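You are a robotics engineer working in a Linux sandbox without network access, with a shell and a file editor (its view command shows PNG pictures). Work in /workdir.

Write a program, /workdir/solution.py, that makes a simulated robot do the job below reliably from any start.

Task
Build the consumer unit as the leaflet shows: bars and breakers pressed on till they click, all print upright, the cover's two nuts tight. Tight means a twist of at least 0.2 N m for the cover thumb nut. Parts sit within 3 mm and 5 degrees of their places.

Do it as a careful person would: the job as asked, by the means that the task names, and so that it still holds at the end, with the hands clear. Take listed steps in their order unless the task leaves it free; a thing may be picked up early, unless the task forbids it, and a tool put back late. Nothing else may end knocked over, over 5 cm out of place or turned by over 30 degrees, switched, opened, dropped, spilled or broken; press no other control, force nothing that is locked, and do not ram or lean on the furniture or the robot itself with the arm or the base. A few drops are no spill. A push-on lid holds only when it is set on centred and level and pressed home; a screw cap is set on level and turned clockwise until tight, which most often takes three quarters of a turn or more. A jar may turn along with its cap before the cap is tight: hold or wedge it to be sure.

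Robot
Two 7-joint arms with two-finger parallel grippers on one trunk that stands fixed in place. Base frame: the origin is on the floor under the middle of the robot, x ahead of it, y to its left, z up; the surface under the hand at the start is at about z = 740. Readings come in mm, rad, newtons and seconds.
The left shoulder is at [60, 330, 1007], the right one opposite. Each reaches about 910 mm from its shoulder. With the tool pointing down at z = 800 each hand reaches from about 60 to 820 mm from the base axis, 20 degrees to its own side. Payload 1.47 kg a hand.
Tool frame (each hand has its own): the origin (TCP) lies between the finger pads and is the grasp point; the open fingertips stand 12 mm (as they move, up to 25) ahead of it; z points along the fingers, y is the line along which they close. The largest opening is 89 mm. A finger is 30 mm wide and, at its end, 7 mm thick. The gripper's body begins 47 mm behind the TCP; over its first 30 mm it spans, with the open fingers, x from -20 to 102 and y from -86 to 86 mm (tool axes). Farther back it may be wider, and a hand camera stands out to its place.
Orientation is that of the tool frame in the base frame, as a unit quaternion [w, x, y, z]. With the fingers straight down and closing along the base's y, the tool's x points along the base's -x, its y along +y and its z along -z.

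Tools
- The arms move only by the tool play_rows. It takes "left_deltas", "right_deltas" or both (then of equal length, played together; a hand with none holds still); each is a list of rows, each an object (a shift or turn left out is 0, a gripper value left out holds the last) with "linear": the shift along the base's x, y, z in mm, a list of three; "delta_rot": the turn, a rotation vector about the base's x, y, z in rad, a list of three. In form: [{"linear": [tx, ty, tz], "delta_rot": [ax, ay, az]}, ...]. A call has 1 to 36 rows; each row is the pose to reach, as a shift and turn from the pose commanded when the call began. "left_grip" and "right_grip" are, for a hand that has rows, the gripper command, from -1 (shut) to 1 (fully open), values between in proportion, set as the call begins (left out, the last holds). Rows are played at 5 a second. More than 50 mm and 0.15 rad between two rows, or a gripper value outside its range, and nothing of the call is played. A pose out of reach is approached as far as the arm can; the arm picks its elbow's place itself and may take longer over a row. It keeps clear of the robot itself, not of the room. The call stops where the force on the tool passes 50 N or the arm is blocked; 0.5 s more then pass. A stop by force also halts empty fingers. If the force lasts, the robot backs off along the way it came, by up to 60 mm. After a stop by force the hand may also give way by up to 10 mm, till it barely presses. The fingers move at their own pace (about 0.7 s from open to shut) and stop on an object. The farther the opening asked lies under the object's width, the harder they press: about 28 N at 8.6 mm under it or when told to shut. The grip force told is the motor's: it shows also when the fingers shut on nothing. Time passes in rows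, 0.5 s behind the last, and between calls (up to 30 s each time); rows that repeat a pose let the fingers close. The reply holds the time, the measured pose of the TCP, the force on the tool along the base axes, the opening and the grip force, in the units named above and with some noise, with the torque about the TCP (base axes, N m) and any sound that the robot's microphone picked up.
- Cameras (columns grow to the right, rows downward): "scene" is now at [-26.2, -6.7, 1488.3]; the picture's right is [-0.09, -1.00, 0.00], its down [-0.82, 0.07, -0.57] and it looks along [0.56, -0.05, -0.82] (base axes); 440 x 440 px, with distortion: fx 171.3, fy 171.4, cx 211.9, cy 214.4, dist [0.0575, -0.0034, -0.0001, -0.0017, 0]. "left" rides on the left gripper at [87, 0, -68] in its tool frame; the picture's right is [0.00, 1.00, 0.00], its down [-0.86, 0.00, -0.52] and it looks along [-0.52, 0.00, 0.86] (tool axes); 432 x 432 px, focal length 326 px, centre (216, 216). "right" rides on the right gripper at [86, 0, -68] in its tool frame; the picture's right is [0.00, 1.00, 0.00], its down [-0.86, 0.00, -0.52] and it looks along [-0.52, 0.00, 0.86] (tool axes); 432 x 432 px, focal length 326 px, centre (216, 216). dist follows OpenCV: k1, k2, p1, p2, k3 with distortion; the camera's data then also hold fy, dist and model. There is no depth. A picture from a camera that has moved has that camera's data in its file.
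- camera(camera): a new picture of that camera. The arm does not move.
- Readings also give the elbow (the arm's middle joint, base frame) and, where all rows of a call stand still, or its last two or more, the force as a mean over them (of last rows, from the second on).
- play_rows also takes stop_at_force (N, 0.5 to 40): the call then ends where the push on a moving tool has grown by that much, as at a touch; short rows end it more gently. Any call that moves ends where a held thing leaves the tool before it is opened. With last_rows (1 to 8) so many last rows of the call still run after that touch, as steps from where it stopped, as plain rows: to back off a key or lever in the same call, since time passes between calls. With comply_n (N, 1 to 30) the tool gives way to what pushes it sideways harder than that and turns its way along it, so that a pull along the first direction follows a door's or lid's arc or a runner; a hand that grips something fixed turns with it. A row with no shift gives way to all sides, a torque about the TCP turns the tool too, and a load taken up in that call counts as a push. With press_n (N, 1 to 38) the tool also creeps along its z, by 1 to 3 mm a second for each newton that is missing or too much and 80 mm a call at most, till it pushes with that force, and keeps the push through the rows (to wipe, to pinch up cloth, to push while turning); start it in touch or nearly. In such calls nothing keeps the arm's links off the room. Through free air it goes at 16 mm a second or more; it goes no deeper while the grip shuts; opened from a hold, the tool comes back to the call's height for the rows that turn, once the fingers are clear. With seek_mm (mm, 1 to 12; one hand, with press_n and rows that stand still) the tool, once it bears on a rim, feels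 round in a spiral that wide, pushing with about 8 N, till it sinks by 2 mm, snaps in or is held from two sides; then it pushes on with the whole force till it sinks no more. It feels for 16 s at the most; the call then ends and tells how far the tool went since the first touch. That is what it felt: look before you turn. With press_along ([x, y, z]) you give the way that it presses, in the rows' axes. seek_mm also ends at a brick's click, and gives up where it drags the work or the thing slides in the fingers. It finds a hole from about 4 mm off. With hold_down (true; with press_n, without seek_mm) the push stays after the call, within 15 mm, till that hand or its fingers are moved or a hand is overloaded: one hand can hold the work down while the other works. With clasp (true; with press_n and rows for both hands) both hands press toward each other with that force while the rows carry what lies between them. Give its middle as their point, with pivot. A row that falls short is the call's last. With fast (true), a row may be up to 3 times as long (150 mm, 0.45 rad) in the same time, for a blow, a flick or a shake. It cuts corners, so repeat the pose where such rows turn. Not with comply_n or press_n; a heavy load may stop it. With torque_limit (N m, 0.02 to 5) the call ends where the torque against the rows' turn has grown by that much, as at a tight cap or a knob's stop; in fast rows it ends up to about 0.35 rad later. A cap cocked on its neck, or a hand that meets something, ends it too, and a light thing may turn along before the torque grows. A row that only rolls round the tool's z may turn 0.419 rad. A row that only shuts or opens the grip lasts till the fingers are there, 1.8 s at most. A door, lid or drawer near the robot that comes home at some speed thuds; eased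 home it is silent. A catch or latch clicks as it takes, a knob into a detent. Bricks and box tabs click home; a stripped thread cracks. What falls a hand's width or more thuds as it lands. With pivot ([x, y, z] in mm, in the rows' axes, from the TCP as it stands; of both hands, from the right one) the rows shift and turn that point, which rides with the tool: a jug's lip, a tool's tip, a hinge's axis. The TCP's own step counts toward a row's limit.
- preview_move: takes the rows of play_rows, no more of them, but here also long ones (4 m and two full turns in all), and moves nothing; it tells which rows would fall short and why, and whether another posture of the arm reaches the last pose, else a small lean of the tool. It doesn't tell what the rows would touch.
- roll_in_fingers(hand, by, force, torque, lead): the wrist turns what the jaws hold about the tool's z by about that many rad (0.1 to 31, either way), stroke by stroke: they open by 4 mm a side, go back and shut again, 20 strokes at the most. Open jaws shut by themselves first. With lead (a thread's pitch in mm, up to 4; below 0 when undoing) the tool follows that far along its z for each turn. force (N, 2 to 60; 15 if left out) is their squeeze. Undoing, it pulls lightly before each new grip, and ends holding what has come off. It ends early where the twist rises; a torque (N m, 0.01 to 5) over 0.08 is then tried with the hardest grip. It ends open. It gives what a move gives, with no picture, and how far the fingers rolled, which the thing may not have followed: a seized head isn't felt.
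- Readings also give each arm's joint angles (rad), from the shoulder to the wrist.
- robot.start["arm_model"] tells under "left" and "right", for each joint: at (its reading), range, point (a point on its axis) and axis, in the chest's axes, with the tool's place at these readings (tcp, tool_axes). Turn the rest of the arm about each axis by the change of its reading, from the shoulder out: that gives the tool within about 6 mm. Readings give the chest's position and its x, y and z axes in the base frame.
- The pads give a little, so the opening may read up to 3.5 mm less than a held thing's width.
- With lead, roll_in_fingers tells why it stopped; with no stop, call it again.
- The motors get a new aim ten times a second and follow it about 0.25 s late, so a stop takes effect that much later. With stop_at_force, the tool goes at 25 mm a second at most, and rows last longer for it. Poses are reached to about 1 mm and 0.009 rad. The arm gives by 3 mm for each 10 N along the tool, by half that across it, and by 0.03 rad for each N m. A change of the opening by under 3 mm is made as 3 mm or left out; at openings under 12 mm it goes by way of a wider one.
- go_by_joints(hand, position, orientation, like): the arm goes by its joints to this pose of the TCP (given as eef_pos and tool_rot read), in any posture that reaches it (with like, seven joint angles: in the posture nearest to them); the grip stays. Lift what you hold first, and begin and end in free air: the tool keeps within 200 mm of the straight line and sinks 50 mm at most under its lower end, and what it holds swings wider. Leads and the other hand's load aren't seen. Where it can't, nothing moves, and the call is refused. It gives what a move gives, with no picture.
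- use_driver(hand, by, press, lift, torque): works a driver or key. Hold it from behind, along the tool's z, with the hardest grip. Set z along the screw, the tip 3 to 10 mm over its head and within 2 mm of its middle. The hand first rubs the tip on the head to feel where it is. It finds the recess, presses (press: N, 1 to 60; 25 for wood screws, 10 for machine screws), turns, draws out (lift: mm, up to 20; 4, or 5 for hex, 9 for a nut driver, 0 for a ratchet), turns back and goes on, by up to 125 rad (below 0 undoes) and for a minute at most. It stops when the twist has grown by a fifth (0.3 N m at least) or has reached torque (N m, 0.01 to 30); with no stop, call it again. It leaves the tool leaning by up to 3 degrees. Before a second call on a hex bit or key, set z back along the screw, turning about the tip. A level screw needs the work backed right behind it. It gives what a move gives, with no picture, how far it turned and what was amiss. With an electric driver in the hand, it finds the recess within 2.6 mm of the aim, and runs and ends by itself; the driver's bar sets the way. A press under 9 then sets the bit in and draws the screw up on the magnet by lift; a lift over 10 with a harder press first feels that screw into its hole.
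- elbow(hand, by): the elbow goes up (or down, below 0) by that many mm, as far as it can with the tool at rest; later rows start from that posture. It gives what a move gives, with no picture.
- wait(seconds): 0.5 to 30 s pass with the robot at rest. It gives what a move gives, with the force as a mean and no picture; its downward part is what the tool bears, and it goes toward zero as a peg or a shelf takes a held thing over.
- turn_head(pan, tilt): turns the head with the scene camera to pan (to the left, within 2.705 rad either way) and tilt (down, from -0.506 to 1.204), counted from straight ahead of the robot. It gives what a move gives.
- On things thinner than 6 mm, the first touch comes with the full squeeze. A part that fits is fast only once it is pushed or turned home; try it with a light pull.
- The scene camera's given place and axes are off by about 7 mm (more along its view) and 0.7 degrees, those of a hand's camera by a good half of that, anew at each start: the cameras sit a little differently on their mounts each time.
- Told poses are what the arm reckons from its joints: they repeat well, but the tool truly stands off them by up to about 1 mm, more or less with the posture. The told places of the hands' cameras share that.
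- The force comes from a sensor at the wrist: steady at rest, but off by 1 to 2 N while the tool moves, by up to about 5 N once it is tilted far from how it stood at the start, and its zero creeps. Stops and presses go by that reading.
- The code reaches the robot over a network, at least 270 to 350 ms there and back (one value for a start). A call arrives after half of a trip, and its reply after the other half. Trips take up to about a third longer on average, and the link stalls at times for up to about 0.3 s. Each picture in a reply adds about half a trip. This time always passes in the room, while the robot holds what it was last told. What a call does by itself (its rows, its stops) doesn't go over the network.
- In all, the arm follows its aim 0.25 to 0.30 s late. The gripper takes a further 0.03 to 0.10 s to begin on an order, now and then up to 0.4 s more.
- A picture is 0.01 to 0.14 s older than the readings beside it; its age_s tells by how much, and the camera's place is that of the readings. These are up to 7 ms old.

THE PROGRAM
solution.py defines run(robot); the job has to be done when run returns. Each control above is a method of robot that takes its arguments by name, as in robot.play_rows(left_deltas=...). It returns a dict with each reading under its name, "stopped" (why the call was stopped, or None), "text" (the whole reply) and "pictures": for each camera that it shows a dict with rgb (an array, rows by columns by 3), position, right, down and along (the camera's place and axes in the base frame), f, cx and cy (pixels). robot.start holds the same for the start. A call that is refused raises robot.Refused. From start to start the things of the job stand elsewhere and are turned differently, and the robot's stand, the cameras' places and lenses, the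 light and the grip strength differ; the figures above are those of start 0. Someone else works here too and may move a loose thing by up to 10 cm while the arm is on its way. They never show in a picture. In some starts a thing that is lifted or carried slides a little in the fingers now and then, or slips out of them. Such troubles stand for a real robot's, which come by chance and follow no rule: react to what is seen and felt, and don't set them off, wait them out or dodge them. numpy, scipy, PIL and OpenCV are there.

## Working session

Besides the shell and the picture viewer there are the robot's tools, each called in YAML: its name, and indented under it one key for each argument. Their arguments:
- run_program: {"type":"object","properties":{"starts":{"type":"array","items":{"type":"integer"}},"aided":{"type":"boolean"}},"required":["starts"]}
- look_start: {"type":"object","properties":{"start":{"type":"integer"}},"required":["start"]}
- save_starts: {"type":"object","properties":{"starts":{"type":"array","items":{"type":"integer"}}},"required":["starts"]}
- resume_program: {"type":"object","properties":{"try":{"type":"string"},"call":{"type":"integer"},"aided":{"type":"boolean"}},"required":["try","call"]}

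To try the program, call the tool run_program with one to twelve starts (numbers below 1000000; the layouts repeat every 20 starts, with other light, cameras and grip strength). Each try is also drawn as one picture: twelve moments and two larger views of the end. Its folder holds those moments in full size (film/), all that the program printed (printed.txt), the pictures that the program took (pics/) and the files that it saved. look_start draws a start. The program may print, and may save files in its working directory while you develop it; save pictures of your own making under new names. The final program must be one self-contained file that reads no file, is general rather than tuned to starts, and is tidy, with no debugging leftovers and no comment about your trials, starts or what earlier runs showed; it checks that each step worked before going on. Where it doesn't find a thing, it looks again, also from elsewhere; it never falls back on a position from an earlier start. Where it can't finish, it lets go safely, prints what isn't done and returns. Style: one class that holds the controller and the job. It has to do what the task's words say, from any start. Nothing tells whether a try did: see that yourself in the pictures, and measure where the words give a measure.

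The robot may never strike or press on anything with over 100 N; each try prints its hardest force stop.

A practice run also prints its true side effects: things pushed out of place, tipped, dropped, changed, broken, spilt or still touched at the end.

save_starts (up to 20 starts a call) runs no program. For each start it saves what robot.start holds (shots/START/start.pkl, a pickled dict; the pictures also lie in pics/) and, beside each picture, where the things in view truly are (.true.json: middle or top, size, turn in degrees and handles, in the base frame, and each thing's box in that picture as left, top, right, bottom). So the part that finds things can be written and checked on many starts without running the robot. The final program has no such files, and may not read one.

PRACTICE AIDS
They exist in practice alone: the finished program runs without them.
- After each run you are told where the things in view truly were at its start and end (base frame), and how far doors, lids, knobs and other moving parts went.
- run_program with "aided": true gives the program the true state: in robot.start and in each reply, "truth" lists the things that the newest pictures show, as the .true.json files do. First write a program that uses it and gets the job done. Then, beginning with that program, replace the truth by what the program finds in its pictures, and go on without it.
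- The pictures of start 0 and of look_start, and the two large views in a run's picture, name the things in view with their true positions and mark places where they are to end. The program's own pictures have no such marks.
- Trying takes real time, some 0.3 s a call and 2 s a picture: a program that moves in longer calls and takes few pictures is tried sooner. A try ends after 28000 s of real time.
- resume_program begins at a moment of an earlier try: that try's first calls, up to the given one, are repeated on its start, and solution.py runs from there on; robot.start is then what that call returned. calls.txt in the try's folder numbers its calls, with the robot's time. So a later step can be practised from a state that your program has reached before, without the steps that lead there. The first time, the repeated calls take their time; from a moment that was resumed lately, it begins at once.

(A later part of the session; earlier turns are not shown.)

run_program:
  starts: [60,61,63,64,66,70,71,72,73,75,77,79]
  aided: true

```text
start 60: the program ran to its end; ended at 2139 s after 1101 calls; force stops 1, the hardest at 50 N; side effects: none; picture: runs/021_start60/film.png
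truly, at the start (base frame, mm): consumer unit base middle [515.0, -100.0, 776.0], turned -90.0 degrees; consumer unit cover middle [402.0, -367.0, 750.0], turned 16.0 degrees; neutral terminal bar middle [290.0, -139.0, 747.0], turned 89.0 degrees; earth terminal bar middle [351.0, -159.0, 747.0], turned -29.0 degrees; insulated busbar middle [459.0, 127.0, 746.0], turned -97.0 degrees; main switch module middle [308.0, 359.0, 758.0], turned 178.0 degrees; earth leakage module middle [385.0, 202.0, 758.0], turned -179.0 degrees; hob breaker module middle [563.0, 136.0, 749.0], turned -36.0 degrees; oven breaker module middle [478.0, 360.0, 749.0], turned -93.0 degrees; socket breaker module middle [338.0, 81.0, 749.0], turned -148.0 degrees; fridge breaker module middle [299.0, 181.0, 749.0], turned -18.0 degrees; light breaker module middle [689.0, 16.0, 749.0], turned 88.0 degrees; cover thumb nut middle [709.0, -295.0, 748.0], turned -144.0 degrees; cover thumb nut middle [620.0, -461.0, 748.0], turned -85.0 degrees; leaflet middle [834.0, -42.0, 873.0], turned -84.0 degrees
truly, at the end (base frame, mm): consumer unit base middle [517.0, -100.0, 776.0], turned -90.0 degrees; consumer unit cover middle [517.0, -99.0, 804.0], turned -90.0 degrees; neutral terminal bar middle [575.0, -48.0, 757.0], turned -90.0 degrees; earth terminal bar middle [575.0, -152.0, 757.0], turned -90.0 degrees; insulated busbar middle [461.0, -100.0, 757.0], turned 90.0 degrees; main switch module middle [509.0, -163.0, 782.0], turned -90.0 degrees; earth leakage module middle [509.0, -127.0, 782.0], turned -90.0 degrees; hob breaker module middle [509.0, -100.0, 783.0], turned -90.0 degrees; oven breaker module middle [509.0, -82.0, 783.0], turned -90.0 degrees; socket breaker module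 middle [509.0, -64.0, 783.0], turned -90.0 degrees; fridge breaker module middle [509.0, -46.0, 783.0], turned -90.0 degrees; light breaker module middle [509.0, -28.0, 782.0], turned -90.0 degrees; cover thumb nut middle [517.0, -201.0, 805.0], turned -135.0 degrees; cover thumb nut middle [516.0, 1.0, 805.0], turned -47.0 degrees

start 61: the program ran to its end; ended at 2802 s after 1360 calls; force stops 1, the hardest at 50 N; side effects: none; picture: runs/021_start61/film.png
truly, at the start (base frame, mm): consumer unit base middle [541.0, -105.0, 776.0], turned 12.0 degrees; consumer unit cover middle [388.0, -369.0, 750.0], turned -90.0 degrees; neutral terminal bar middle [352.0, 131.0, 747.0], turned 100.0 degrees; earth terminal bar middle [302.0, -9.0, 753.0], turned -87.0 degrees; insulated busbar middle [365.0, -88.0, 753.0], turned -95.0 degrees; main switch module middle [539.0, 202.0, 758.0], turned -134.0 degrees; earth leakage module middle [620.0, 82.0, 758.0], turned 86.0 degrees; hob breaker module middle [371.0, 389.0, 749.0], turned -39.0 degrees; oven breaker module middle [315.0, 239.0, 749.0], turned 25.0 degrees; socket breaker module middle [384.0, 271.0, 749.0], turned -65.0 degrees; fridge breaker module middle [561.0, 353.0, 749.0], turned 22.0 degrees; light breaker module middle [475.0, 154.0, 749.0], turned -88.0 degrees; cover thumb nut middle [621.0, -482.0, 748.0], turned -55.0 degrees; cover thumb nut middle [613.0, -315.0, 748.0], turned 42.0 degrees
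truly, at the end (base frame, mm): consumer unit base middle [542.0, -103.0, 776.0], turned 12.0 degrees; consumer unit cover middle [542.0, -103.0, 804.0], turned 12.0 degrees; main switch module middle [605.0, -99.0, 782.0], turned 12.0 degrees; earth leakage module middle [569.0, -106.0, 782.0], turned 12.0 degrees; hob breaker module middle [543.0, -111.0, 782.0], turned 12.0 degrees; oven breaker module middle [526.0, -115.0, 782.0], turned 12.0 degrees; socket breaker module middle [508.0, -119.0, 783.0], turned 12.0 degrees; fridge breaker module middle [490.0, -122.0, 783.0], turned 12.0 degrees; light breaker module middle [473.0, -126.0, 783.0], turned 12.0 degrees; cover thumb nut middle [443.0, -124.0, 805.0], turned -13.0 degrees; cover thumb nut middle [641.0, -83.0, 805.0], turned 69.0 degrees

start 63: the program ran to its end; ended at 2117 s after 1067 calls; force stops 2, the hardest at 65 N; side effects: none; picture: runs/021_start63/film.png
truly, at the start (base frame, mm): consumer unit base middle [515.0, -100.0, 776.0], turned -90.0 degrees; consumer unit cover middle [432.0, -394.0, 750.0], turned -177.0 degrees; neutral terminal bar middle [317.0, -172.0, 747.0], turned 60.0 degrees; earth terminal bar middle [306.0, 31.0, 747.0], turned 100.0 degrees; insulated busbar middle [383.0, -77.0, 746.0], turned 92.0 degrees; main switch module middle [521.0, 89.0, 758.0], turned -55.0 degrees; earth leakage module middle [418.0, 236.0, 758.0], turned -91.0 degrees; hob breaker module middle [449.0, 381.0, 749.0], turned 149.0 degrees; oven breaker module middle [627.0, 126.0, 749.0], turned 135.0 degrees; socket breaker module middle [391.0, 155.0, 749.0], turned -106.0 degrees; fridge breaker module middle [539.0, 252.0, 749.0], turned -15.0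 degrees; light breaker module middle [343.0, 376.0, 749.0], turned -141.0 degrees; cover thumb nut middle [616.0, -406.0, 748.0], turned -32.0 degrees; cover thumb nut middle [666.0, -112.0, 748.0], turned 50.0 degrees
truly, at the end (base frame, mm): consumer unit base middle [523.0, -1.0, 776.0], turned -90.0 degrees; consumer unit cover middle [523.0, -1.0, 804.0], turned -90.0 degrees; main switch module middle [515.0, -64.0, 782.0], turned -90.0 degrees; earth leakage module middle [515.0, -28.0, 783.0], turned -90.0 degrees; hob breaker module middle [516.0, -1.0, 782.0], turned -90.0 degrees; oven breaker module middle [516.0, 17.0, 783.0], turned -90.0 degrees; socket breaker module middle [516.0, 35.0, 783.0], turned -90.0 degrees; fridge breaker module middle [516.0, 53.0, 783.0], turned -90.0 degrees; light breaker module middle [515.0, 71.0, 783.0], turned -90.0 degrees; cover thumb nut middle [523.0, 100.0, 805.0], turned 38.0 degrees; cover thumb nut middle [523.0, -102.0, 805.0], turned -27.0 degrees

start 64: the program ran to its end; ended at 2258 s after 1118 calls; force stops 1, the hardest at 50 N; side effects: none; picture: runs/021_start64/film.png
truly, at the start (base frame, mm): consumer unit base middle [452.0, -6.0, 776.0], turned -87.0 degrees; consumer unit cover middle [366.0, -365.0, 750.0], turned 27.0 degrees; neutral terminal bar middle [483.0, -178.0, 747.0], turned 161.0 degrees; earth terminal bar middle [250.0, 93.0, 747.0], turned -53.0 degrees; insulated busbar middle [323.0, 45.0, 753.0], turned -89.0 degrees; main switch module middle [272.0, 221.0, 758.0], turned 128.0 degrees; earth leakage module middle [613.0, -62.0, 758.0], turned 155.0 degrees; hob breaker module middle [433.0, 405.0, 749.0], turned -59.0 degrees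; oven breaker module middle [613.0, 317.0, 749.0], turned 31.0 degrees; socket breaker module middle [387.0, 228.0, 749.0], turned 162.0 degrees; fridge breaker module middle [317.0, 501.0, 749.0], turned 177.0 degrees; light breaker module middle [317.0, 376.0, 749.0], turned 96.0 degrees; cover thumb nut middle [312.0, -181.0, 748.0], turned 93.0 degrees; cover thumb nut middle [597.0, -273.0, 748.0], turned 162.0 degrees
truly, at the end (base frame, mm): consumer unit base middle [453.0, -5.0, 776.0], turned -87.0 degrees; consumer unit cover middle [453.0, -5.0, 804.0], turned -87.0 degrees; main switch module middle [449.0, -69.0, 782.0], turned -87.0 degrees; earth leakage module middle [447.0, -32.0, 783.0], turned -86.0 degrees; hob breaker module middle [445.0, -5.0, 783.0], turned -87.0 degrees; oven breaker module middle [444.0, 13.0, 783.0], turned -87.0 degrees; socket breaker module middle [444.0, 31.0, 783.0], turned -87.0 degrees; fridge breaker module middle [442.0, 49.0, 783.0], turned -87.0 degrees; light breaker module middle [441.0, 67.0, 783.0], turned -87.0 degrees; cover thumb nut middle [459.0, -105.0, 805.0], turned 82.0 degrees; cover thumb nut middle [447.0, 96.0, 805.0], turned -84.0 degrees

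start 66: the program ran to its end; ended at 2021 s after 1002 calls; force stops 2, the hardest at 57 N; side effects: none; picture: runs/021_start66/film.png
truly, at the start (base frame, mm): consumer unit base middle [500.0, -24.0, 776.0], turned -87.0 degrees; consumer unit cover middle [502.0, -381.0, 750.0], turned -1.0 degrees; neutral terminal bar middle [350.0, -77.0, 747.0], turned 87.0 degrees; earth terminal bar middle [342.0, 77.0, 747.0], turned 62.0 degrees; insulated busbar middle [301.0, -163.0, 746.0], turned -87.0 degrees; main switch module middle [593.0, 196.0, 758.0], turned 69.0 degrees; earth leakage module middle [310.0, 229.0, 758.0], turned -32.0 degrees; hob breaker module middle [480.0, 264.0, 749.0], turned 180.0 degrees; oven breaker module middle [582.0, 336.0, 775.0], turned 57.0 degrees; socket breaker module middle [444.0, 422.0, 749.0], turned 98.0 degrees; fridge breaker module middle [450.0, 149.0, 749.0], turned 94.0 degrees; light breaker module middle [646.0, -93.0, 749.0], turned 178.0 degrees; cover thumb nut middle [703.0, -276.0, 748.0], turned -118.0 degrees; cover thumb nut middle [559.0, -235.0, 748.0], turned 131.0 degrees; leaflet middle [819.0, 3.0, 873.0], turned -95.0 degrees
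truly, at the end (base frame, mm): consumer unit base middle [500.0, -24.0, 776.0], turned -87.0 degrees; consumer unit cover middle [500.0, -23.0, 804.0], turned -86.0 degrees; main switch module middle [496.0, -87.0, 783.0], turned -87.0 degrees; earth leakage module middle [494.0, -52.0, 782.0], turned -87.0 degrees; hob breaker module middle [493.0, -25.0, 783.0], turned -87.0 degrees; oven breaker module middle [492.0, -7.0, 782.0], turned -87.0 degrees; socket breaker module middle [491.0, 11.0, 782.0], turned -87.0 degrees; fridge breaker module middle [490.0, 29.0, 783.0], turned -87.0 degrees; light breaker module middle [488.0, 47.0, 783.0], turned -87.0 degrees; cover thumb nut middle [494.0, 77.0, 805.0], turned -20.0 degrees; cover thumb nut middle [506.0, -125.0, 805.0], turned 167.0 degrees

start 70: the program ran to its end; ended at 1925 s after 994 calls; force stops 0; side effects: none; picture: runs/021_start70/film.png
truly, at the start (base frame, mm): consumer unit base middle [453.0, -122.0, 776.0], turned -83.0 degrees; consumer unit cover middle [406.0, -458.0, 750.0], turned -63.0 degrees; neutral terminal bar middle [473.0, 70.0, 747.0], turned -111.0 degrees; earth terminal bar middle [266.0, 93.0, 747.0], turned -66.0 degrees; insulated busbar middle [292.0, -158.0, 753.0], turned -92.0 degrees; main switch module middle [469.0, 228.0, 758.0], turned -150.0 degrees; earth leakage module middle [568.0, 75.0, 758.0], turned 163.0 degrees; hob breaker module middle [223.0, 208.0, 749.0], turned -178.0 degrees; oven breaker module middle [375.0, 87.0, 749.0], turned 135.0 degrees; socket breaker module middle [326.0, 245.0, 775.0], turned -154.0 degrees; fridge breaker module middle [338.0, 354.0, 749.0], turned -67.0 degrees; light breaker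 module middle [614.0, 191.0, 749.0], turned 16.0 degrees; cover thumb nut middle [579.0, -309.0, 748.0], turned 6.0 degrees; cover thumb nut middle [714.0, -417.0, 748.0], turned 55.0 degrees; leaflet middle [786.0, -105.0, 873.0], turned -98.0 degrees
truly, at the end (base frame, mm): consumer unit base middle [453.0, -123.0, 776.0], turned -84.0 degrees; consumer unit cover middle [454.0, -123.0, 804.0], turned -84.0 degrees; main switch module middle [452.0, -186.0, 782.0], turned -84.0 degrees; earth leakage module middle [448.0, -151.0, 782.0], turned -84.0 degrees; hob breaker module middle [446.0, -123.0, 782.0], turned -84.0 degrees; oven breaker module middle [444.0, -106.0, 782.0], turned -84.0 degrees; socket breaker module middle [442.0, -88.0, 783.0], turned -84.0 degrees; fridge breaker module middle [440.0, -70.0, 782.0], turned -84.0 degrees; light breaker module middle [438.0, -52.0, 782.0], turned -84.0 degrees; cover thumb nut middle [442.0, -22.0, 805.0], turned 85.0 degrees; cover thumb nut middle [465.0, -223.0, 805.0], turned 108.0 degrees

start 71: the program ran to its end; ended at 2106 s after 1088 calls; force stops 2, the hardest at 50 N; side effects: none; picture: runs/021_start71/film.png
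truly, at the start (base frame, mm): consumer unit base middle [552.0, -165.0, 776.0], turned -74.0 degrees; consumer unit cover middle [433.0, -463.0, 750.0], turned 80.0 degrees; neutral terminal bar middle [292.0, -191.0, 747.0], turned -105.0 degrees; earth terminal bar middle [319.0, -93.0, 753.0], turned -85.0 degrees; insulated busbar middle [352.0, -162.0, 753.0], turned -89.0 degrees; main switch module middle [354.0, 124.0, 758.0], turned 24.0 degrees; earth leakage module middle [547.0, 286.0, 758.0], turned 73.0 degrees; hob breaker module middle [521.0, 59.0, 749.0], turned 128.0 degrees; oven breaker module middle [333.0, -9.0, 749.0], turned 75.0 degrees; socket breaker module middle [282.0, 94.0, 749.0], turned -160.0 degrees; fridge breaker module middle [327.0, 332.0, 749.0], turned -163.0 degrees; light breaker module middle [665.0, 92.0, 749.0], turned -7.0 degrees; cover thumb nut middle [632.0, -357.0, 748.0], turned -154.0 degrees; cover thumb nut middle [363.0, -294.0, 748.0], turned -154.0 degrees
truly, at the end (base frame, mm): consumer unit base middle [553.0, -165.0, 776.0], turned -74.0 degrees; consumer unit cover middle [552.0, -165.0, 804.0], turned -74.0 degrees; main switch module middle [562.0, -229.0, 782.0], turned -74.0 degrees; earth leakage module middle [552.0, -194.0, 782.0], turned -75.0 degrees; hob breaker module middle [545.0, -168.0, 782.0], turned -74.0 degrees; oven breaker module middle [540.0, -150.0, 783.0], turned -74.0 degrees; socket breaker module middle [535.0, -133.0, 782.0], turned -74.0 degrees; fridge breaker module middle [530.0, -116.0, 783.0], turned -74.0 degrees; light breaker module middle [525.0, -98.0, 782.0], turned -74.0 degrees; cover thumb nut middle [581.0, -263.0, 805.0], turned -151.0 degrees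; cover thumb nut middle [525.0, -68.0, 805.0], turned -145.0 degrees

start 72: the program ran to its end; ended at 2220 s after 1124 calls; force stops 1, the hardest at 50 N; side effects: none; picture: runs/021_start72/film.png
truly, at the start (base frame, mm): consumer unit base middle [527.0, -177.0, 776.0], turned -88.0 degrees; consumer unit cover middle [427.0, -478.0, 750.0], turned -32.0 degrees; neutral terminal bar middle [317.0, -229.0, 747.0], turned 145.0 degrees; earth terminal bar middle [363.0, -53.0, 747.0], turned -138.0 degrees; insulated busbar middle [278.0, -20.0, 746.0], turned -88.0 degrees; main switch module middle [593.0, 304.0, 758.0], turned -160.0 degrees; earth leakage module middle [615.0, 23.0, 758.0], turned -7.0 degrees; hob breaker module middle [545.0, 148.0, 749.0], turned 84.0 degrees; oven breaker module middle [396.0, 98.0, 749.0], turned 61.0 degrees; socket breaker module middle [390.0, 358.0, 749.0], turned 148.0 degrees; fridge breaker module middle [330.0, -138.0, 749.0], turned 82.0 degrees; light breaker module middle [363.0, 221.0, 749.0], turned -137.0 degrees; cover thumb nut middle [673.0, -320.0, 748.0], turned -92.0 degrees; cover thumb nut middle [633.0, -455.0, 748.0], turned -39.0 degrees; leaflet middle [823.0, -225.0, 873.0], turned -83.0 degrees
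truly, at the end (base frame, mm): consumer unit base middle [527.0, -178.0, 776.0], turned -88.0 degrees; consumer unit cover middle [528.0, -179.0, 804.0], turned -88.0 degrees; neutral terminal bar middle [584.0, -124.0, 757.0], turned -88.0 degrees; earth terminal bar middle [587.0, -228.0, 757.0], turned -88.0 degrees; insulated busbar middle [472.0, -180.0, 757.0], turned -88.0 degrees; main switch module middle [521.0, -241.0, 782.0], turned -88.0 degrees; earth leakage module middle [520.0, -205.0, 783.0], turned -88.0 degrees; hob breaker module middle [520.0, -178.0, 783.0], turned -88.0 degrees; oven breaker module middle [519.0, -160.0, 782.0], turned -88.0 degrees; socket breaker module middle [519.0, -142.0, 783.0], turned -88.0 degrees; fridge breaker module middle [518.0, -124.0, 783.0], turned -88.0 degrees; light breaker module middle [517.0, -106.0, 782.0], turned -88.0 degrees; cover thumb nut middle [531.0, -279.0, 805.0], turned -109.0 degrees; cover thumb nut middle [524.0, -77.0, 805.0], turned -1.0 degrees

start 73: the program ran to its end; ended at 124 s after 81 calls; force stops 0; side effects: none; picture: runs/021_start73/film.png
truly, at the start (base frame, mm): consumer unit base middle [695.0, -109.0, 776.0], turned 98.0 degrees; consumer unit cover middle [571.0, -390.0, 750.0], turned -83.0 degrees; neutral terminal bar middle [510.0, -163.0, 747.0], turned 62.0 degrees; earth terminal bar middle [482.0, 250.0, 747.0], turned -164.0 degrees; insulated busbar middle [683.0, 194.0, 746.0], turned -156.0 degrees; main switch module middle [752.0, 94.0, 758.0], turned 87.0 degrees; earth leakage module middle [613.0, 85.0, 758.0], turned -80.0 degrees; hob breaker module middle [449.0, 28.0, 749.0], turned 158.0 degrees; oven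 breaker module middle [832.0, 215.0, 749.0], turned -102.0 degrees; socket breaker module middle [570.0, 447.0, 749.0], turned -60.0 degrees; fridge breaker module middle [470.0, 141.0, 749.0], turned -87.0 degrees; light breaker module middle [565.0, 373.0, 749.0], turned -60.0 degrees; cover thumb nut middle [718.0, -405.0, 748.0], turned 179.0 degrees; cover thumb nut middle [841.0, -293.0, 748.0], turned -69.0 degrees
truly, at the end (base frame, mm): consumer unit base middle [695.0, -109.0, 776.0], turned 98.0 degrees; consumer unit cover middle [571.0, -390.0, 750.0], turned -83.0 degrees; neutral terminal bar middle [510.0, -163.0, 747.0], turned 62.0 degrees; earth terminal bar middle [482.0, 250.0, 747.0], turned -164.0 degrees; insulated busbar middle [683.0, 194.0, 746.0], turned -156.0 degrees; main switch module middle [752.0, 94.0, 758.0], turned 87.0 degrees; earth leakage module middle [613.0, 85.0, 758.0], turned -80.0 degrees; hob breaker module middle [449.0, 28.0, 749.0], turned 158.0 degrees; oven breaker module middle [832.0, 215.0, 749.0], turned -102.0 degrees; socket breaker module middle [570.0, 447.0, 749.0], turned -60.0 degrees; fridge breaker module middle [470.0, 141.0, 749.0], turned -87.0 degrees; light breaker module middle [565.0, 373.0, 749.0], turned -60.0 degrees; cover thumb nut middle [718.0, -405.0, 748.0], turned 179.0 degrees
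Stopped at the busbar: the base is not found. Not done: busbar, earth bar, neutral bar, main switch, earth leakage module, hob breaker, oven breaker, socket breaker, fridge breaker, light breaker, cover, first nut, second nut.

start 75: the program ran to its end; ended at 1982 s after 1031 calls; force stops 1, the hardest at 50 N; side effects: none; picture: runs/021_start75/film.png
truly, at the start (base frame, mm): consumer unit base middle [515.0, -7.0, 776.0], turned -89.0 degrees; consumer unit cover middle [468.0, -290.0, 750.0], turned -86.0 degrees; neutral terminal bar middle [321.0, -127.0, 747.0], turned -76.0 degrees; earth terminal bar middle [540.0, 143.0, 747.0], turned 180.0 degrees; insulated busbar middle [372.0, 223.0, 746.0], turned 86.0 degrees; main switch module middle [345.0, 475.0, 758.0], turned -92.0 degrees; earth leakage module middle [567.0, 493.0, 758.0], turned -168.0 degrees; hob breaker module middle [543.0, 229.0, 749.0], turned -1.0 degrees; oven breaker module middle [288.0, 254.0, 749.0], turned -161.0 degrees; socket breaker module middle [595.0, 341.0, 749.0], turned -130.0 degrees; fridge breaker module middle [443.0, 226.0, 749.0], turned -170.0 degrees; light breaker module middle [286.0, 376.0, 749.0], turned -132.0 degrees; cover thumb nut middle [652.0, 50.0, 748.0], turned -102.0 degrees; cover thumb nut middle [691.0, -185.0, 748.0], turned 172.0 degrees
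truly, at the end (base frame, mm): consumer unit base middle [515.0, -7.0, 776.0], turned -89.0 degrees; consumer unit cover middle [515.0, -7.0, 804.0], turned -89.0 degrees; main switch module middle [508.0, -70.0, 782.0], turned -90.0 degrees; earth leakage module middle [508.0, -34.0, 782.0], turned -89.0 degrees; hob breaker module middle [508.0, -7.0, 783.0], turned -89.0 degrees; oven breaker module middle [507.0, 11.0, 782.0], turned -89.0 degrees; socket breaker module middle [508.0, 29.0, 783.0], turned -89.0 degrees; fridge breaker module middle [507.0, 47.0, 782.0], turned -89.0 degrees; light breaker module middle [506.0, 65.0, 783.0], turned -89.0 degrees; cover thumb nut middle [514.0, 94.0, 805.0], turned 169.0 degrees; cover thumb nut middle [517.0, -108.0, 805.0], turned 166.0 degrees

start 77: the program ran to its end; ended at 2343 s after 1227 calls; force stops 2, the hardest at 50 N; side effects: fb lights on the floor; picture: runs/021_start77/film.png
truly, at the start (base frame, mm): consumer unit base middle [515.0, -100.0, 776.0], turned -90.0 degrees; consumer unit cover middle [469.0, -420.0, 750.0], turned 94.0 degrees; neutral terminal bar middle [327.0, 100.0, 747.0], turned -92.0 degrees; earth terminal bar middle [368.0, -223.0, 747.0], turned -70.0 degrees; insulated busbar middle [343.0, -38.0, 746.0], turned -102.0 degrees; main switch module middle [401.0, 145.0, 758.0], turned -89.0 degrees; earth leakage module middle [618.0, 169.0, 758.0], turned -138.0 degrees; hob breaker module middle [268.0, 100.0, 749.0], turned 160.0 degrees; oven breaker module middle [291.0, 205.0, 749.0], turned 113.0 degrees; socket breaker module middle [318.0, 291.0, 749.0], turned -56.0 degrees; fridge breaker module middle [480.0, 267.0, 775.0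], turned 52.0 degrees; light breaker module middle [339.0, 396.0, 749.0], turned -80.0 degrees; cover thumb nut middle [681.0, -157.0, 748.0], turned -99.0 degrees; cover thumb nut middle [663.0, 6.0, 748.0], turned -10.0 degrees; leaflet middle [838.0, -147.0, 873.0], turned -84.0 degrees
truly, at the end (base frame, mm): consumer unit base middle [516.0, -102.0, 776.0], turned -90.0 degrees; consumer unit cover middle [469.0, -420.0, 750.0], turned 94.0 degrees; neutral terminal bar middle [574.0, -49.0, 757.0], turned -90.0 degrees; earth terminal bar middle [574.0, -153.0, 757.0], turned -90.0 degrees; insulated busbar middle [461.0, -102.0, 757.0], turned 90.0 degrees; main switch module middle [508.0, -165.0, 783.0], turned -90.0 degrees; earth leakage module middle [508.0, -129.0, 782.0], turned -91.0 degrees; hob breaker module middle [508.0, -102.0, 783.0], turned -90.0 degrees; oven breaker module middle [509.0, -84.0, 783.0], turned -90.0 degrees; socket breaker module middle [508.0, -66.0, 783.0], turned -90.0 degrees; fridge breaker module middle [512.0, -43.0, 785.0], turned -89.0 degrees; cover thumb nut middle [681.0, -157.0, 748.0], turned -99.0 degrees
Stopped at the light breaker: the light breaker is not found. Not done: light breaker, cover, first nut, second nut.

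start 79: the program ran to its end; ended at 1848 s after 980 calls; force stops 1, the hardest at 61 N; side effects: none; picture: runs/021_start79/film.png
truly, at the start (base frame, mm): consumer unit base middle [534.0, -16.0, 776.0], turned -164.0 degrees; consumer unit cover middle [455.0, -332.0, 750.0], turned -78.0 degrees; neutral terminal bar middle [326.0, -129.0, 747.0], turned 97.0 degrees; earth terminal bar middle [303.0, 45.0, 747.0], turned 7.0 degrees; insulated busbar middle [368.0, -4.0, 753.0], turned -89.0 degrees; main switch module middle [302.0, 143.0, 758.0], turned 170.0 degrees; earth leakage module middle [548.0, 216.0, 758.0], turned 1.0 degrees; hob breaker module middle [634.0, 338.0, 749.0], turned 169.0 degrees; oven breaker module middle [415.0, 277.0, 749.0], turned -60.0 degrees; socket breaker module middle [432.0, 389.0, 749.0], turned -58.0 degrees; fridge breaker module middle [415.0, 209.0, 749.0], turned 143.0 degrees; light breaker module middle [296.0, 401.0, 749.0], turned 137.0 degrees; cover thumb nut middle [291.0, -326.0, 748.0], turned -38.0 degrees; cover thumb nut middle [611.0, -210.0, 748.0], turned 116.0 degrees
truly, at the end (base frame, mm): consumer unit base middle [535.0, -16.0, 776.0], turned -164.0 degrees; consumer unit cover middle [455.0, -332.0, 750.0], turned -78.0 degrees; neutral terminal bar middle [600.0, -57.0, 757.0], turned 16.0 degrees; earth terminal bar middle [500.0, -86.0, 757.0], turned -164.0 degrees; insulated busbar middle [519.0, 38.0, 757.0], turned -164.0 degrees; main switch module middle [472.0, -25.0, 783.0], turned -164.0 degrees; earth leakage module middle [507.0, -15.0, 783.0], turned -164.0 degrees; hob breaker module middle [541.0, -6.0, 784.0], turned -164.0 degrees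; oven breaker module middle [390.0, -150.0, 775.0], turned -135.0 degrees; socket breaker module middle [432.0, 389.0, 749.0], turned -58.0 degrees; fridge breaker module middle [415.0, 209.0, 749.0], turned 143.0 degrees; light breaker module middle [296.0, 401.0, 749.0], turned 137.0 degrees; cover thumb nut middle [291.0, -326.0, 748.0], turned -38.0 degrees; cover thumb nut middle [611.0, -210.0, 748.0], turned 116.0 degrees
Stopped at the oven breaker: it met something on its way down. Not done: oven breaker, socket breaker, fridge breaker, light breaker, cover, first nut, second nut.
```

```bash
cd /workdir; for r in runs/021*; do echo "$r: $(grep -h '^END' $r/log.txt) twist: $(grep -h 'twist\|nut top' $r/log.txt | awk '{printf "%s ", ($1=="twist")?$2:"top"$3}')"; grep -n "^TROUBLE" $r/log.txt | cut -c1-140; done; grep -h "calibration fits" runs/021*/log.txt | cut -c21-200
```

```text
runs/021_start60: END sim 2139 real 3120 cpu 80 calls 1101 twist: 0.366 top72.917 0.316 top73.017 
45:TROUBLE advance the views of the base do not agree
474:TROUBLE advance it does not stand in its place
809:TROUBLE advance the arm was stopped: stopped (right hand): the held thing left the tool; the commanded pose is now the measured one
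813:TROUBLE advance it slipped out of the fingers
runs/021_start61: END sim 2802 real 3860 cpu 160 calls 1360 twist: 0.371 top73.247 0.332 top72.747 
295:TROUBLE advance it does not stand in its place
353:TROUBLE advance it does not stand in its place
471:TROUBLE advance it does not stand in its place
525:TROUBLE advance it does not stand in its place
581:TROUBLE advance it does not stand in its place
670:TROUBLE advance it does not click
723:TROUBLE advance it does not click
757:TROUBLE advance it does not stand in its place
runs/021_start63: END sim 2117 real 3166 cpu 81 calls 1067 twist: 0.362 top73.195 0.372 top73.095 
444:TROUBLE advance it does not stand in its place
528:TROUBLE advance it does not click
831:TROUBLE advance the base is no longer where it was
1024:TROUBLE advance it has to be taken in another way
runs/021_start64: END sim 2258 real 3345 cpu 92 calls 1118 twist: 0.315 top72.768 0.357 top72.368 
22:TROUBLE advance the base is not found
44:TROUBLE advance the base is not found
496:TROUBLE advance it does not click
529:TROUBLE advance it does not stand in its place
runs/021_start66: END sim 2021 real 2973 cpu 67 calls 1002 twist: 0.321 top72.638 0.356 top72.438 
23:TROUBLE advance the base is not found
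704:TROUBLE advance the fingers did not get hold of it
runs/021_start70: END sim 1924 real 2963 cpu 71 calls 994 twist: 0.331 top72.721 0.413 top72.521 
400:TROUBLE advance it does not stand in its place
runs/021_start71: END sim 2106 real 3094 cpu 98 calls 1088 twist: 0.317 top72.448 0.342 top72.348 
320:TROUBLE advance it does not stand in its place
452:TROUBLE advance it does not stand in its place
510:TROUBLE advance it does not stand in its place
914:TROUBLE advance the fingers did not get hold of it
runs/021_start72: END sim 2220 real 3277 cpu 101 calls 1124 twist: 0.339 top71.500 0.448 top71.700 
431:TROUBLE advance it does not stand in its place
488:TROUBLE advance it does not stand in its place
569:TROUBLE advance it does not stand in its place
1094:TROUBLE advance it has to be taken in another way
runs/021_start73: END sim 124 real 105 cpu 5 calls 81 twist: 
23:TROUBLE advance the base is not found
45:TROUBLE advance the base is not found
67:TROUBLE advance the base is not found
runs/021_start75: END sim 1982 real 3024 cpu 75 calls 1031 twist: 0.313 top72.699 0.356 top72.699 
136:TROUBLE BUG Traceback (most recent call last):
162:TROUBLE BUG Traceback (most recent call last):
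194:TROUBLE BUG Traceback (most recent call last):
runs/021_start77: END sim 2343 real 2890 cpu 345 calls 1227 twist: 
255:TROUBLE advance it slipped out of the fingers
335:TROUBLE advance it slipped out of the fingers
485:TROUBLE advance it does not stand in its place
654:TROUBLE advance it slipped out of the fingers
927:TROUBLE advance it met something on its way down
936:TROUBLE advance it met something on its way down
945:TROUBLE advance it met something on its way down
1011:TROUBLE advance it met something on its way down
1020:TROUBLE advance it met something on its way down
1029:TROUBLE advance it met something on its way down
1096:TROUBLE advance it met something on its way down
1105:TROUBLE advance it met something on its way down
1114:TROUBLE advance it met something on its way down
1216:TROUBLE advance the light breaker is not found
1288:TROUBLE advance the light breaker is not found
1362:TROUBLE advance the light breaker is not found
runs/021_start79: END sim 1848 real 2291 cpu 65 calls 980 twist: 
465:TROUBLE advance it does not click
498:TROUBLE advance it does not click
531:TROUBLE advance it does not click
586:TROUBLE advance it does not click
593:TROUBLE advance it does not stand in its place
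797:TROUBLE advance it met something on its way down
806:TROUBLE advance it met something on its way down
815:TROUBLE advance it met something on its way down
881:TROUBLE advance it met something on its way down
890:TROUBLE advance it met something on its way down
899:TROUBLE advance it met something on its way down
964:TROUBLE advance it met something on its way down
974:TROUBLE advance it met something on its way down
984:TROUBLE advance it met something on its way down
1047:TROUBLE advance it met something on its way down
1056:TROUBLE advance it met something on its way down
1065:TROUBLE advance it met something on its way down
1131:TROUBLE advance it met something on its way down
 [(0.71, 0.75), (0.31, 0.7), (1.0, 0.81), (0.64, 0.85), (1.0, 0.7), (0.91, 0.87), (0.95, 0.84), (0.97, 0.83), (0.96, 0.34), (0.95, 0.48), (0.95, 0.61), (0.94, 0.74)]
 [(0.52, 0.64), (0.99, 0.8), (0.36, 0.88), (1.0, 0.83), (0.91, 0.85), (0.95, 0.85), (0.97, 0.83), (0.97, 0.66), (0.95, 0.43), (0.95, 0.62), (0.93, 0.69)]
 [(0.77, 0.84), (0.43, 0.83), (0.93, 0.82), (0.71, 0.83), (0.97, 0.83), (0.94, 0.84), (0.91, 0.8), (0.93, 0.8), (0.97, 0.88), (0.95, 0.83), (0.96, 0.83), (0.96, 0.82)]
 [(0.73, 0.76), (0.32, 0.82), (1.0, 0.8), (0.61, 0.82), (0.98, 0.78), (0.9, 0.83), (0.97, 0.84), (0.97, 0.83), (0.97, 0.83), (0.95, 0.83), (0.94, 0.84), (0.94, 0.83)]
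 [(1.0, 0.84), (0.71, 0.84), (0.49, 0.83), (0.94, 0.76), (0.92, 0.86), (0.97, 0.74), (0.96, 0.83), (0.95, 0.85), (0.91, 0.69), (0.97, 0.7), (0.91, 0.61)]
 [(0.8, 0.84), (0.92, 0.74), (0.97, 0.73), (0.95, 0.68), (0.96, 0.71), (0.96, 0.74), (0.93, 0.81), (0.96, 0.8), (0.97, 0.81), (0.96, 0.86)]
 [(0.65, 0.87), (0.98, 0.82), (0.57, 0.82), (0.94, 0.86), (0.91, 0.85), (0.95, 0.85), (0.89, 0.79), (0.97, 0.87), (0.93, 0.75), (0.98, 0.87), (0.89, 0.67)]
 [(0.52, 0.77), (0.91, 0.84), (0.85, 0.82), (0.96, 0.77), (0.95, 0.79), (0.93, 0.84), (0.92, 0.76), (0.96, 0.8), (0.97, 0.8), (0.94, 0.82), (0.94, 0.88)]
 [(0.44, 0.82), (1.0, 0.81), (0.82, 0.84), (0.98, 0.83), (0.89, 0.84), (0.92, 0.78), (0.9, 0.78), (0.94, 0.86), (0.94, 0.8), (0.92, 0.72), (0.97, 0.87)]
 [(1.0, 0.81), (0.61, 0.77), (0.72, 0.82), (0.34, 0.88), (0.96, 0.89), (0.93, 0.82), (0.95, 0.86), (0.96, 0.87), (0.95, 0.82), (0.93, 0.81), (0.96, 0.8), (0.97, 0.76)]
 [(0.73, 0.8), (0.31, 0.87), (1.0, 0.84), (0.62, 0.85), (0.96, 0.87), (0.91, 0.88), (0.97, 0.83), (0.95, 0.85), (0.97, 0.9), (0.97, 0.87), (0.96, 0.82), (0.95, 0.9)]
 [(0.95, 0.81), (0.66, 0.87), (0.8, 0.86), (0.49, 0.89), (0.97, 0.88), (0.92, 0.88), (0.94, 0.86), (0.95, 0.87), (0.96, 0.7), (0.97, 0.8), (0.96, 0.73), (0.96, 0.83)]
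```

```bash
cd /workdir && for r in runs/021*; do echo "${r: -2}: $(grep -h '  pressed' $r/log.txt | awk '{printf "%s%s/%.1f ", $2, ($3=="True")?"":"!", $5}')"; done; grep -n "heard" runs/021_start7[79]/log.txt | cut -c1-220
```

```text
60: 30/-0.3 26/-0.0 22/-0.1 18/-0.2 30/-0.3 30/-0.1 22/-0.2 26/-0.2 30/-0.6 34/-0.4 
61: 22/-0.3 22/-0.4 18/-0.1 38!/0.1 38!/0.2 38!/-0.1 30/-0.1 38/0.5 30/0.0 18/-0.5 26/-0.5 34/-0.1 38/-0.5 
63: 14/0.1 22/0.1 18/0.3 30/0.1 38!/-0.4 38!/0.4 26/0.2 34/-0.1 38/0.1 26/0.2 
64: 22/-0.2 26/0.0 18/0.0 26/0.1 38!/3.8 38!/0.0 22/-0.2 30/-0.1 38/-0.3 30/-0.3 26/-0.5 22/0.1 
66: 22/-0.2 18/-0.3 26/-0.1 14/0.5 18/-0.3 30/-0.5 30/-0.5 34/0.5 34/-0.6 26/-0.2 
70: 22/-0.0 26/0.2 18/-0.2 26/-0.0 26/-0.3 30/-0.3 38/-0.5 26/-0.7 14/-0.4 34/-0.6 
71: 26/-0.3 22/-0.3 26/-0.3 22/-0.2 26/-0.7 26/-0.2 30/-0.7 22/-0.6 34/-0.2 26/-0.4 
72: 14/-0.9 30/-1.1 14/-0.9 30/-1.2 26/-1.0 26/-1.0 26/-0.5 34/-0.4 30/-0.8 26/-0.6 
73: 
75: 22/-0.3 18/0.0 26/-0.1 18/-0.3 22/-0.2 22/-0.1 30/-0.6 26/-0.4 26/-0.3 30/-0.3 
77: 26/-0.4 26/-0.3 18/-0.4 18/-0.6 30/-0.7 22/-0.7 26/-0.6 30/-0.3 22/-0.6 
79: 18/-0.3 18/-0.3 26/-0.2 18/-0.6 38!/-1.0 38!/-0.9 38!/-1.0 38!/-1.2 14/-0.3 38/-0.3 
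runs/021_start77/log.txt:122:  #122 t226 l play 8x [-1.1  1.7  0. ] [0. 0. 0.] press_n=26 press_along=[ 0  0 -1] -> [459.4, -100.3, 794.5] F [1.05, -1.72, 25.56] T [0.44, -0.05, 0.0] w 0.000  heard: snap
runs/021_start77/log.txt:202:  #189 t346 r play 7x [-0.7  0.2  0. ] [0. 0. 0.] press_n=26 press_along=[ 0  0 -1] -> [572.3, -151.5, 794.6] F [-0.98, 0.01, 25.64] T [-0.16, 0.04, -0.01] w 0.000  heard: snap
runs/021_start77/log.txt:286:  #256 t465 r play 7x [-0.9 -0.6  0. ] [0. 0. 0.] press_n=18 press_along=[ 0  0 -1] -> [572.8, -47.8, 794.5] F [-2.98, -1.32, 17.46] T [-0.16, 0.07, 0.03] w 0.000  heard: snap
runs/021_start77/log.txt:415:  #364 t666 r play 6x [-0.3 -0.6  0. ] [0. 0. 0.] press_n=18 press_along=[ 0  0 -1] -> [510.0, -162.4, 834.0] F [-1.99, 1.35, 16.83] T [-0.05, 0.11, -0.02] w 0.000  heard: snap
runs/021_start77/log.txt:551:  #474 t869 l play 8x [-1.2  1.1  0. ] [0. 0. 0.] press_n=30 press_along=[ 0  0 -1] -> [510.5, -127.0, 833.9] F [-2.35, -0.09, 30.07] T [0.4, 0.26, 0.0] w 0.000  heard: snap
runs/021_start77/log.txt:628:  #539 t982 l play 9x [-1.8  1.2  0. ] [0. 0. 0.] press_n=22 press_along=[ 0  0 -1] -> [509.2, -101.8, 833.9] F [-1.04, -0.33, 20.13] T [0.23, 0.17, -0.03] w 0.000  heard: snap
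runs/021_start77/log.txt:734:  #630 t1156 l play 7x [-1.4 -0.   0. ] [0. 0. 0.] press_n=26 press_along=[ 0  0 -1] -> [508.9, -83.0, 834.1] F [-0.4, -1.2, 1.7] T [0.25, -0.02, -0.01] w 0.000  heard: snap | stops so far: 1
runs/021_start77/log.txt:817:  #701 t1282 l play 8x [-1.4  0.8  0. ] [0. 0. 0.] press_n=30 press_along=[ 0  0 -1] -> [509.2, -64.7, 834.3] F [-0.6, -1.1, 2.0] T [0.26, -0.07, 0.0] w 0.000  heard: snap | stops so far: 2, 
runs/021_start77/log.txt:874:  #748 t1369 r play 8x [-1.6  0.1  0. ] [0. 0. 0.] press_n=22 press_along=[ 0  0 -1] -> [509.7, -48.0, 834.1] F [-0.85, -2.29, 20.47] T [-0.03, 0.24, 0.04] w 0.000  heard: snap | stops so far
runs/021_start77/log.txt:1120:  #952 t1734 r go_b  -> [389.3, -451.6, 1035.0] F [-1.6, -0.2, 0.7] T [0.02, -0.16, -0.02] w 10.300 [-0.171, -0.44, -0.152, 2.265, -0.061, 1.309, 0.305] heard: thud | stops so far: 2, the ha
runs/021_start77/log.txt:1121:  #953 t1737 l go_b  -> [675.9, 508.6, 1064.8] F [-0.9, -1.4, 1.2] T [0.19, -0.08, 0.08] w 88.900 [-0.464, 0.276, 0.171, 1.548, 0.091, 0.949, -0.351] heard: thud, thud | stops so far: 2, the
runs/021_start79/log.txt:135:  #144 t256 l play 8x [-1.4  1.4  0. ] [0. 0. 0.] press_n=18 press_along=[ 0  0 -1] -> [518.6, 36.7, 794.3] F [0.81, -0.13, 17.75] T [0.02, 0.28, 0.0] w 0.000  heard: snap
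runs/021_start79/log.txt:214:  #209 t373 l play 9x [-1.6  1.6  0. ] [0. 0. 0.] press_n=18 press_along=[ 0  0 -1] -> [499.0, -86.7, 794.3] F [0.52, -0.58, 17.88] T [0.0, 0.29, 0.0] w 0.000  heard: snap
runs/021_start79/log.txt:292:  #275 t493 r play 7x [-0.9 -0.7  0. ] [0. 0. 0.] press_n=26 press_along=[ 0  0 -1] -> [598.9, -58.5, 794.4] F [-1.15, -0.68, 25.63] T [-0.16, 0.34, 0.02] w 0.000  heard: snap
runs/021_start79/log.txt:368:  #339 t610 l play 8x [-0.9  1.2  0. ] [0. 0. 0.] press_n=18 press_along=[ 0  0 -1] -> [470.8, -28.7, 833.8] F [-1.16, 1.53, 17.52] T [0.19, 0.14, 0.03] w 0.000  heard: snap
runs/021_start79/log.txt:660:  #579 t1112 l play 9x [-1.2  1.8  0. ] [0. 0. 0.] press_n=14 press_along=[ 0  0 -1] -> [508.3, -17.3, 834.0] F [-0.08, 0.66, 13.51] T [0.16, 0.08, 0.04] w 0.000  heard: snap
runs/021_start79/log.txt:745:  #649 t1247 r play 36x [-0. -0.  0.] [ 0.  0. -0.] press_n=38 press_along=[ 0  0 -1] pivot=[0. 0. 0.] -> [531.5, -12.6, 834.0] F [0.4, 0.7, 0.2] T [-0.13, 0.05, 0.01] w 0.000  heard: snap | 
```

```bash
cd /workdir && sed -n 136,161p runs/021_start75/log.txt | grep -v "^    \|hooks\|in g$" | cut -c1-160; cat dev/lg.sh dev/tr.py; sed -n 425,474p runs/021_start60/log.txt | cut -c1-215 | grep -v "shot\|measure base"
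```

```text
TROUBLE BUG Traceback (most recent call last):
  File "solution.py", line 1802, in advance
  File "solution.py", line 1534, in pick
  File "solution.py", line 1293, in track
  File "solution.py", line 1289, in merit
ValueError: zero-size array to reduction operation maximum which has no identity

== pass_on @132 left ['earth bar']
 -- hand_over left
  #133 t247 r play 1x [0. 0. 0.] [0. 0. 0.] right_grip=-0.42 -> [360.0, -470.2, 1039.3] F [0.19, -0.04, -0.07] T [0.0, 0.03, 0.0] w 25.900  
  #134 t250 l go_b  -> [484.9, 169.8, 904.3] F [-1.1, -3.9, 0.9] T [0.44, -0.19, -0.14] w 79.900 [0.044, 0.471, -0.134, 1.859, 0.902, 1.667, 0.634] 
  #136 shot left
#!/bin/sh
# lg.sh run_dir from to : the log between two call numbers, shortened
awk -v a=$2 -v b=$3 '{ if (match($0,/^  #[0-9]+/)) n=substr($0,4,RLENGTH-3)+0; if (n>=a && n<=b) print }' /workdir/runs/$1/log.txt | grep -v " go_b" | sed -e 's/\[0\. 0\. 0\.\] //g' -e 's/press_along=\[[^]]*\]//' -e 's/; the commanded pose.*//' -e 's/stops so far: [0-9]*, the hardest at//' -e 's/stopped in row \([0-9]*\) ([a-z]* hand):/STOP\1/' -e 's/the force on the tool changed by as much as was asked/touch/' -e 's/  */ /g' -e 's/\([0-9]\.[0-9]\)[0-9]* *$/\1/' | cut -c1-${W:-190}
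"""tr.py run n... : truth of the parts relative to the true base at shots (n<0: the last)"""
from off import *
run=sys.argv[1]; run='/workdir/runs/'+run if '_' in run else rundir(int(run))
for n in map(int,sys.argv[2:]):
    n=recs(run)[n] if n<0 else n
    shot,st,truth=rec(run,n); base=[t for t in truth if 'unit base' in t['name']][0]
    B=frame(turn(Z,np.radians(base['yaw'])),base['centre'][:2]+[740])
    print(n,'base',base['centre'],base['yaw'],'; '.join('%s %s t%d'%(t['name'].split()[0] if 'unit' not in t['name'] else 'cover',np.round(place(inverse(B),t['centre']),1).tolist(),t['tilt']) for t in truth if t is not base and length(np.array(t['centre'])-base['centre'])<130))
    track earth leakage module edges 0.833
== pass_on @392 left ['earth leakage module']
 -- hand_over left
  #393 t722 r play 1x [0. 0. 0.] [0. 0. 0.] right_grip=1.0 -> [510.6, -162.1, 868.8] F [0.08, -0.58, -0.52] T [0.1, 0.02, -0.02] w 88.900  
  #394 t724 l go_b  -> [389.4, 176.9, 906.5] F [0.7, -0.1, -2.0] T [0.07, 0.07, -0.04] w 80.100 [0.466, -0.215, -0.218, 2.459, 0.365, 1.016, 1.117] 
    track earth leakage module edges 0.819
  #397 t729 r go_b  -> [559.0, 11.6, 1125.0] F [0.2, -0.3, -0.3] T [0.06, -0.02, 0.04] w 88.900 [0.648, -0.058, -0.084, 2.328, -0.147, -0.344, 1.052] 
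  #398 t732 r go_b  -> [337.4, 81.0, 940.2] F [0.1, 0.1, -0.2] T [0.03, 0.0, -0.01] w 88.900 [0.813, 0.199, 0.045, 2.78, -0.234, -1.044, 0.031] 
    measure earth leakage module 20 score 0.755 share 0.927 moved [-0.24  0.71 -3.28 -1.38  0.38  0.37]
  #401 t734 r play 1x [ 1.7 10.4 -3.3] [-0.014 -0.008 -0.023]  -> [339.6, 91.5, 937.2] F [0.1, -0.7, -0.4] T [0.09, -0.02, 0.03] w 88.900  
  #402 t738 r play 14x [ 31.7  55.1 -25.4] [ 0.003 -0.001 -0.001] stop_at_force=7 -> [370.7, 146.6, 912.1] F [0.1, 0.1, -0.4] T [0.03, -0.01, -0.01] w 88.900  
  #403 t740 r play 1x [0. 0. 0.] [0. 0. 0.] right_grip=-1.0 -> [371.0, 145.8, 911.9] F [0.16, -0.3, -0.04] T [0.02, -0.03, -0.03] w 80.300  
    gripped off [ 0.36  0.   -0.04  0.   -0.24  0.  ] traced 135
  #406 t743 l play 1x [0. 0. 0.] [0. 0. 0.] left_grip=1.0 -> [389.8, 176.9, 906.6] F [0.5, -0.15, -0.62] T [0.04, 0.06, -0.03] w 88.900  
  #407 t745 l play 3x [13.2 23.7 71. ] [0. 0. 0.]  -> [402.2, 200.9, 977.2] F [0.4, -0.2, -0.4] T [0.02, 0.07, -0.03] w 88.900  
    track earth leakage module edges 0.971
== pass_on @409 right ['earth leakage module']
 -- seat right
  #410 t749 l go_b  -> [359.6, 470.0, 1039.6] F [0.7, -0.5, 0.1] T [0.07, 0.1, -0.01] w 88.900 [-0.232, -0.518, -0.164, 2.309, -0.08, 1.342, 0.143] 
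  #411 t754 r go_b  -> [580.5, -142.4, 992.8] F [0.4, 0.0, -2.5] T [0.01, 0.05, -0.01] w 80.300 [0.52, 0.073, -0.192, 1.967, 0.077, 0.833, 1.953] 
  #412 t755 r go_b  -> [507.4, -118.7, 875.6] F [0.3, 0.3, -2.1] T [-0.02, 0.06, -0.01] w 80.300 [0.572, 0.194, -0.134, 2.082, 0.028, 0.869, 1.986] 
    track earth leakage module edges 0.884
  #415 t760 r play 12x [ -0.1  -0.2 -59.4] [ 0.     0.001 -0.003] stop_at_force=7 -> [507.2, -119.2, 816.9] F [-0.1, -0.2, -2.3] T [0.04, -0.01, -0.01] w 80.300  
    track earth leakage module edges 0.868
  #418 t763 r play 2x [ 0.5 -3.  -0.5] [ 0.     0.001 -0.002]  -> [508.1, -122.0, 816.5] F [0.5, 0.9, -2.7] T [0.06, 0.01, 0.03] w 80.300  
  #419 t764 r play 2x [-0.3 -0.2  0.1] [-0.002  0.001  0.004]  -> [507.9, -122.2, 816.0] F [0.4, 3.1, -2.7] T [0.05, 0.03, 0.03] w 80.300  
  #420 t766 r play 2x [-0.2 -0.   0.5] [-0.002 -0.001  0.001]  -> [507.8, -122.1, 816.1] F [0.3, 1.4, -2.7] T [0.02, 0.04, 0.03] w 80.300  
  #421 t767 r play 2x [-0.1 -0.1  0.5] [-0.001 -0.002  0.002]  -> [507.6, -121.8, 817.0] F [0.8, 2.4, -3.3] T [0.18, 0.02, -0.05] w 80.300  
  #422 t768 r play 2x [ 0.1 -0.4 -0.3] [ 0.002 -0.003  0.001]  -> [507.3, -121.9, 817.3] F [0.2, 2.9, -3.1] T [0.1, 0.03, -0.02] w 80.300  
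  #423 t771 r play 10x [  0.4  -0.3 -27.6] [0.    0.007 0.001] stop_at_force=4 -> [508.3, -122.3, 801.3] F [0.3, 1.6, -2.9] T [0.1, 0.02, 0.01] w 80.300  stopped in row 8 (right hand): the force on the tool changed 
  #424 t773 r play 6x [0. 0. 0.] [0. 0. 0.] press_n=10 press_along=[ 0  0 -1] comply_n=1.5 -> [508.0, -121.9, 796.0] F [-1.85, 0.34, 5.17] T [0.07, 0.29, -0.06] w 80.300  
  #425 t775 r play 6x [0. 0. 0.] [0. 0. 0.] press_n=1 press_along=[ 0  0 -1] comply_n=1.5 -> [507.8, -121.9, 796.2] F [2.2, 0.93, -0.24] T [0.14, -0.02, 0.0] w 80.300  
  #426 t776 r play 1x [0. 0. 0.] [0. 0. 0.] right_grip=0.91 -> [507.6, -121.8, 795.4] F [0.36, -0.33, -0.38] T [0.08, 0.01, -0.02] w 84.500  
  #427 t778 r play 6x [ 0.   0.  84.2] [0. 0. 0.]  -> [507.4, -121.3, 880.0] F [-0.2, 0.0, -0.5] T [0.01, -0.03, -0.02] w 84.500  
== fasten @427 earth leakage module []
  #428 t780 r go_b  -> [510.8, -126.2, 869.9] F [0.6, -0.2, 0.5] T [0.03, 0.1, -0.02] w 84.500 [0.44, 0.201, -0.014, 2.087, 0.002, 0.855, 1.991] 
  #429 t781 r play 1x [0. 0. 0.] [0. 0. 0.] right_grip=0.12 -> [510.9, -126.4, 870.0] F [0.36, -0.3, -0.06] T [0.05, 0.07, -0.02] w 49.700  
    measure earth leakage module 1 score 0.237 share 0.695 moved [-1.06  0.88  1.33  0.31  2.68 -0.4 ]
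TROUBLE advance it does not stand in its place
```

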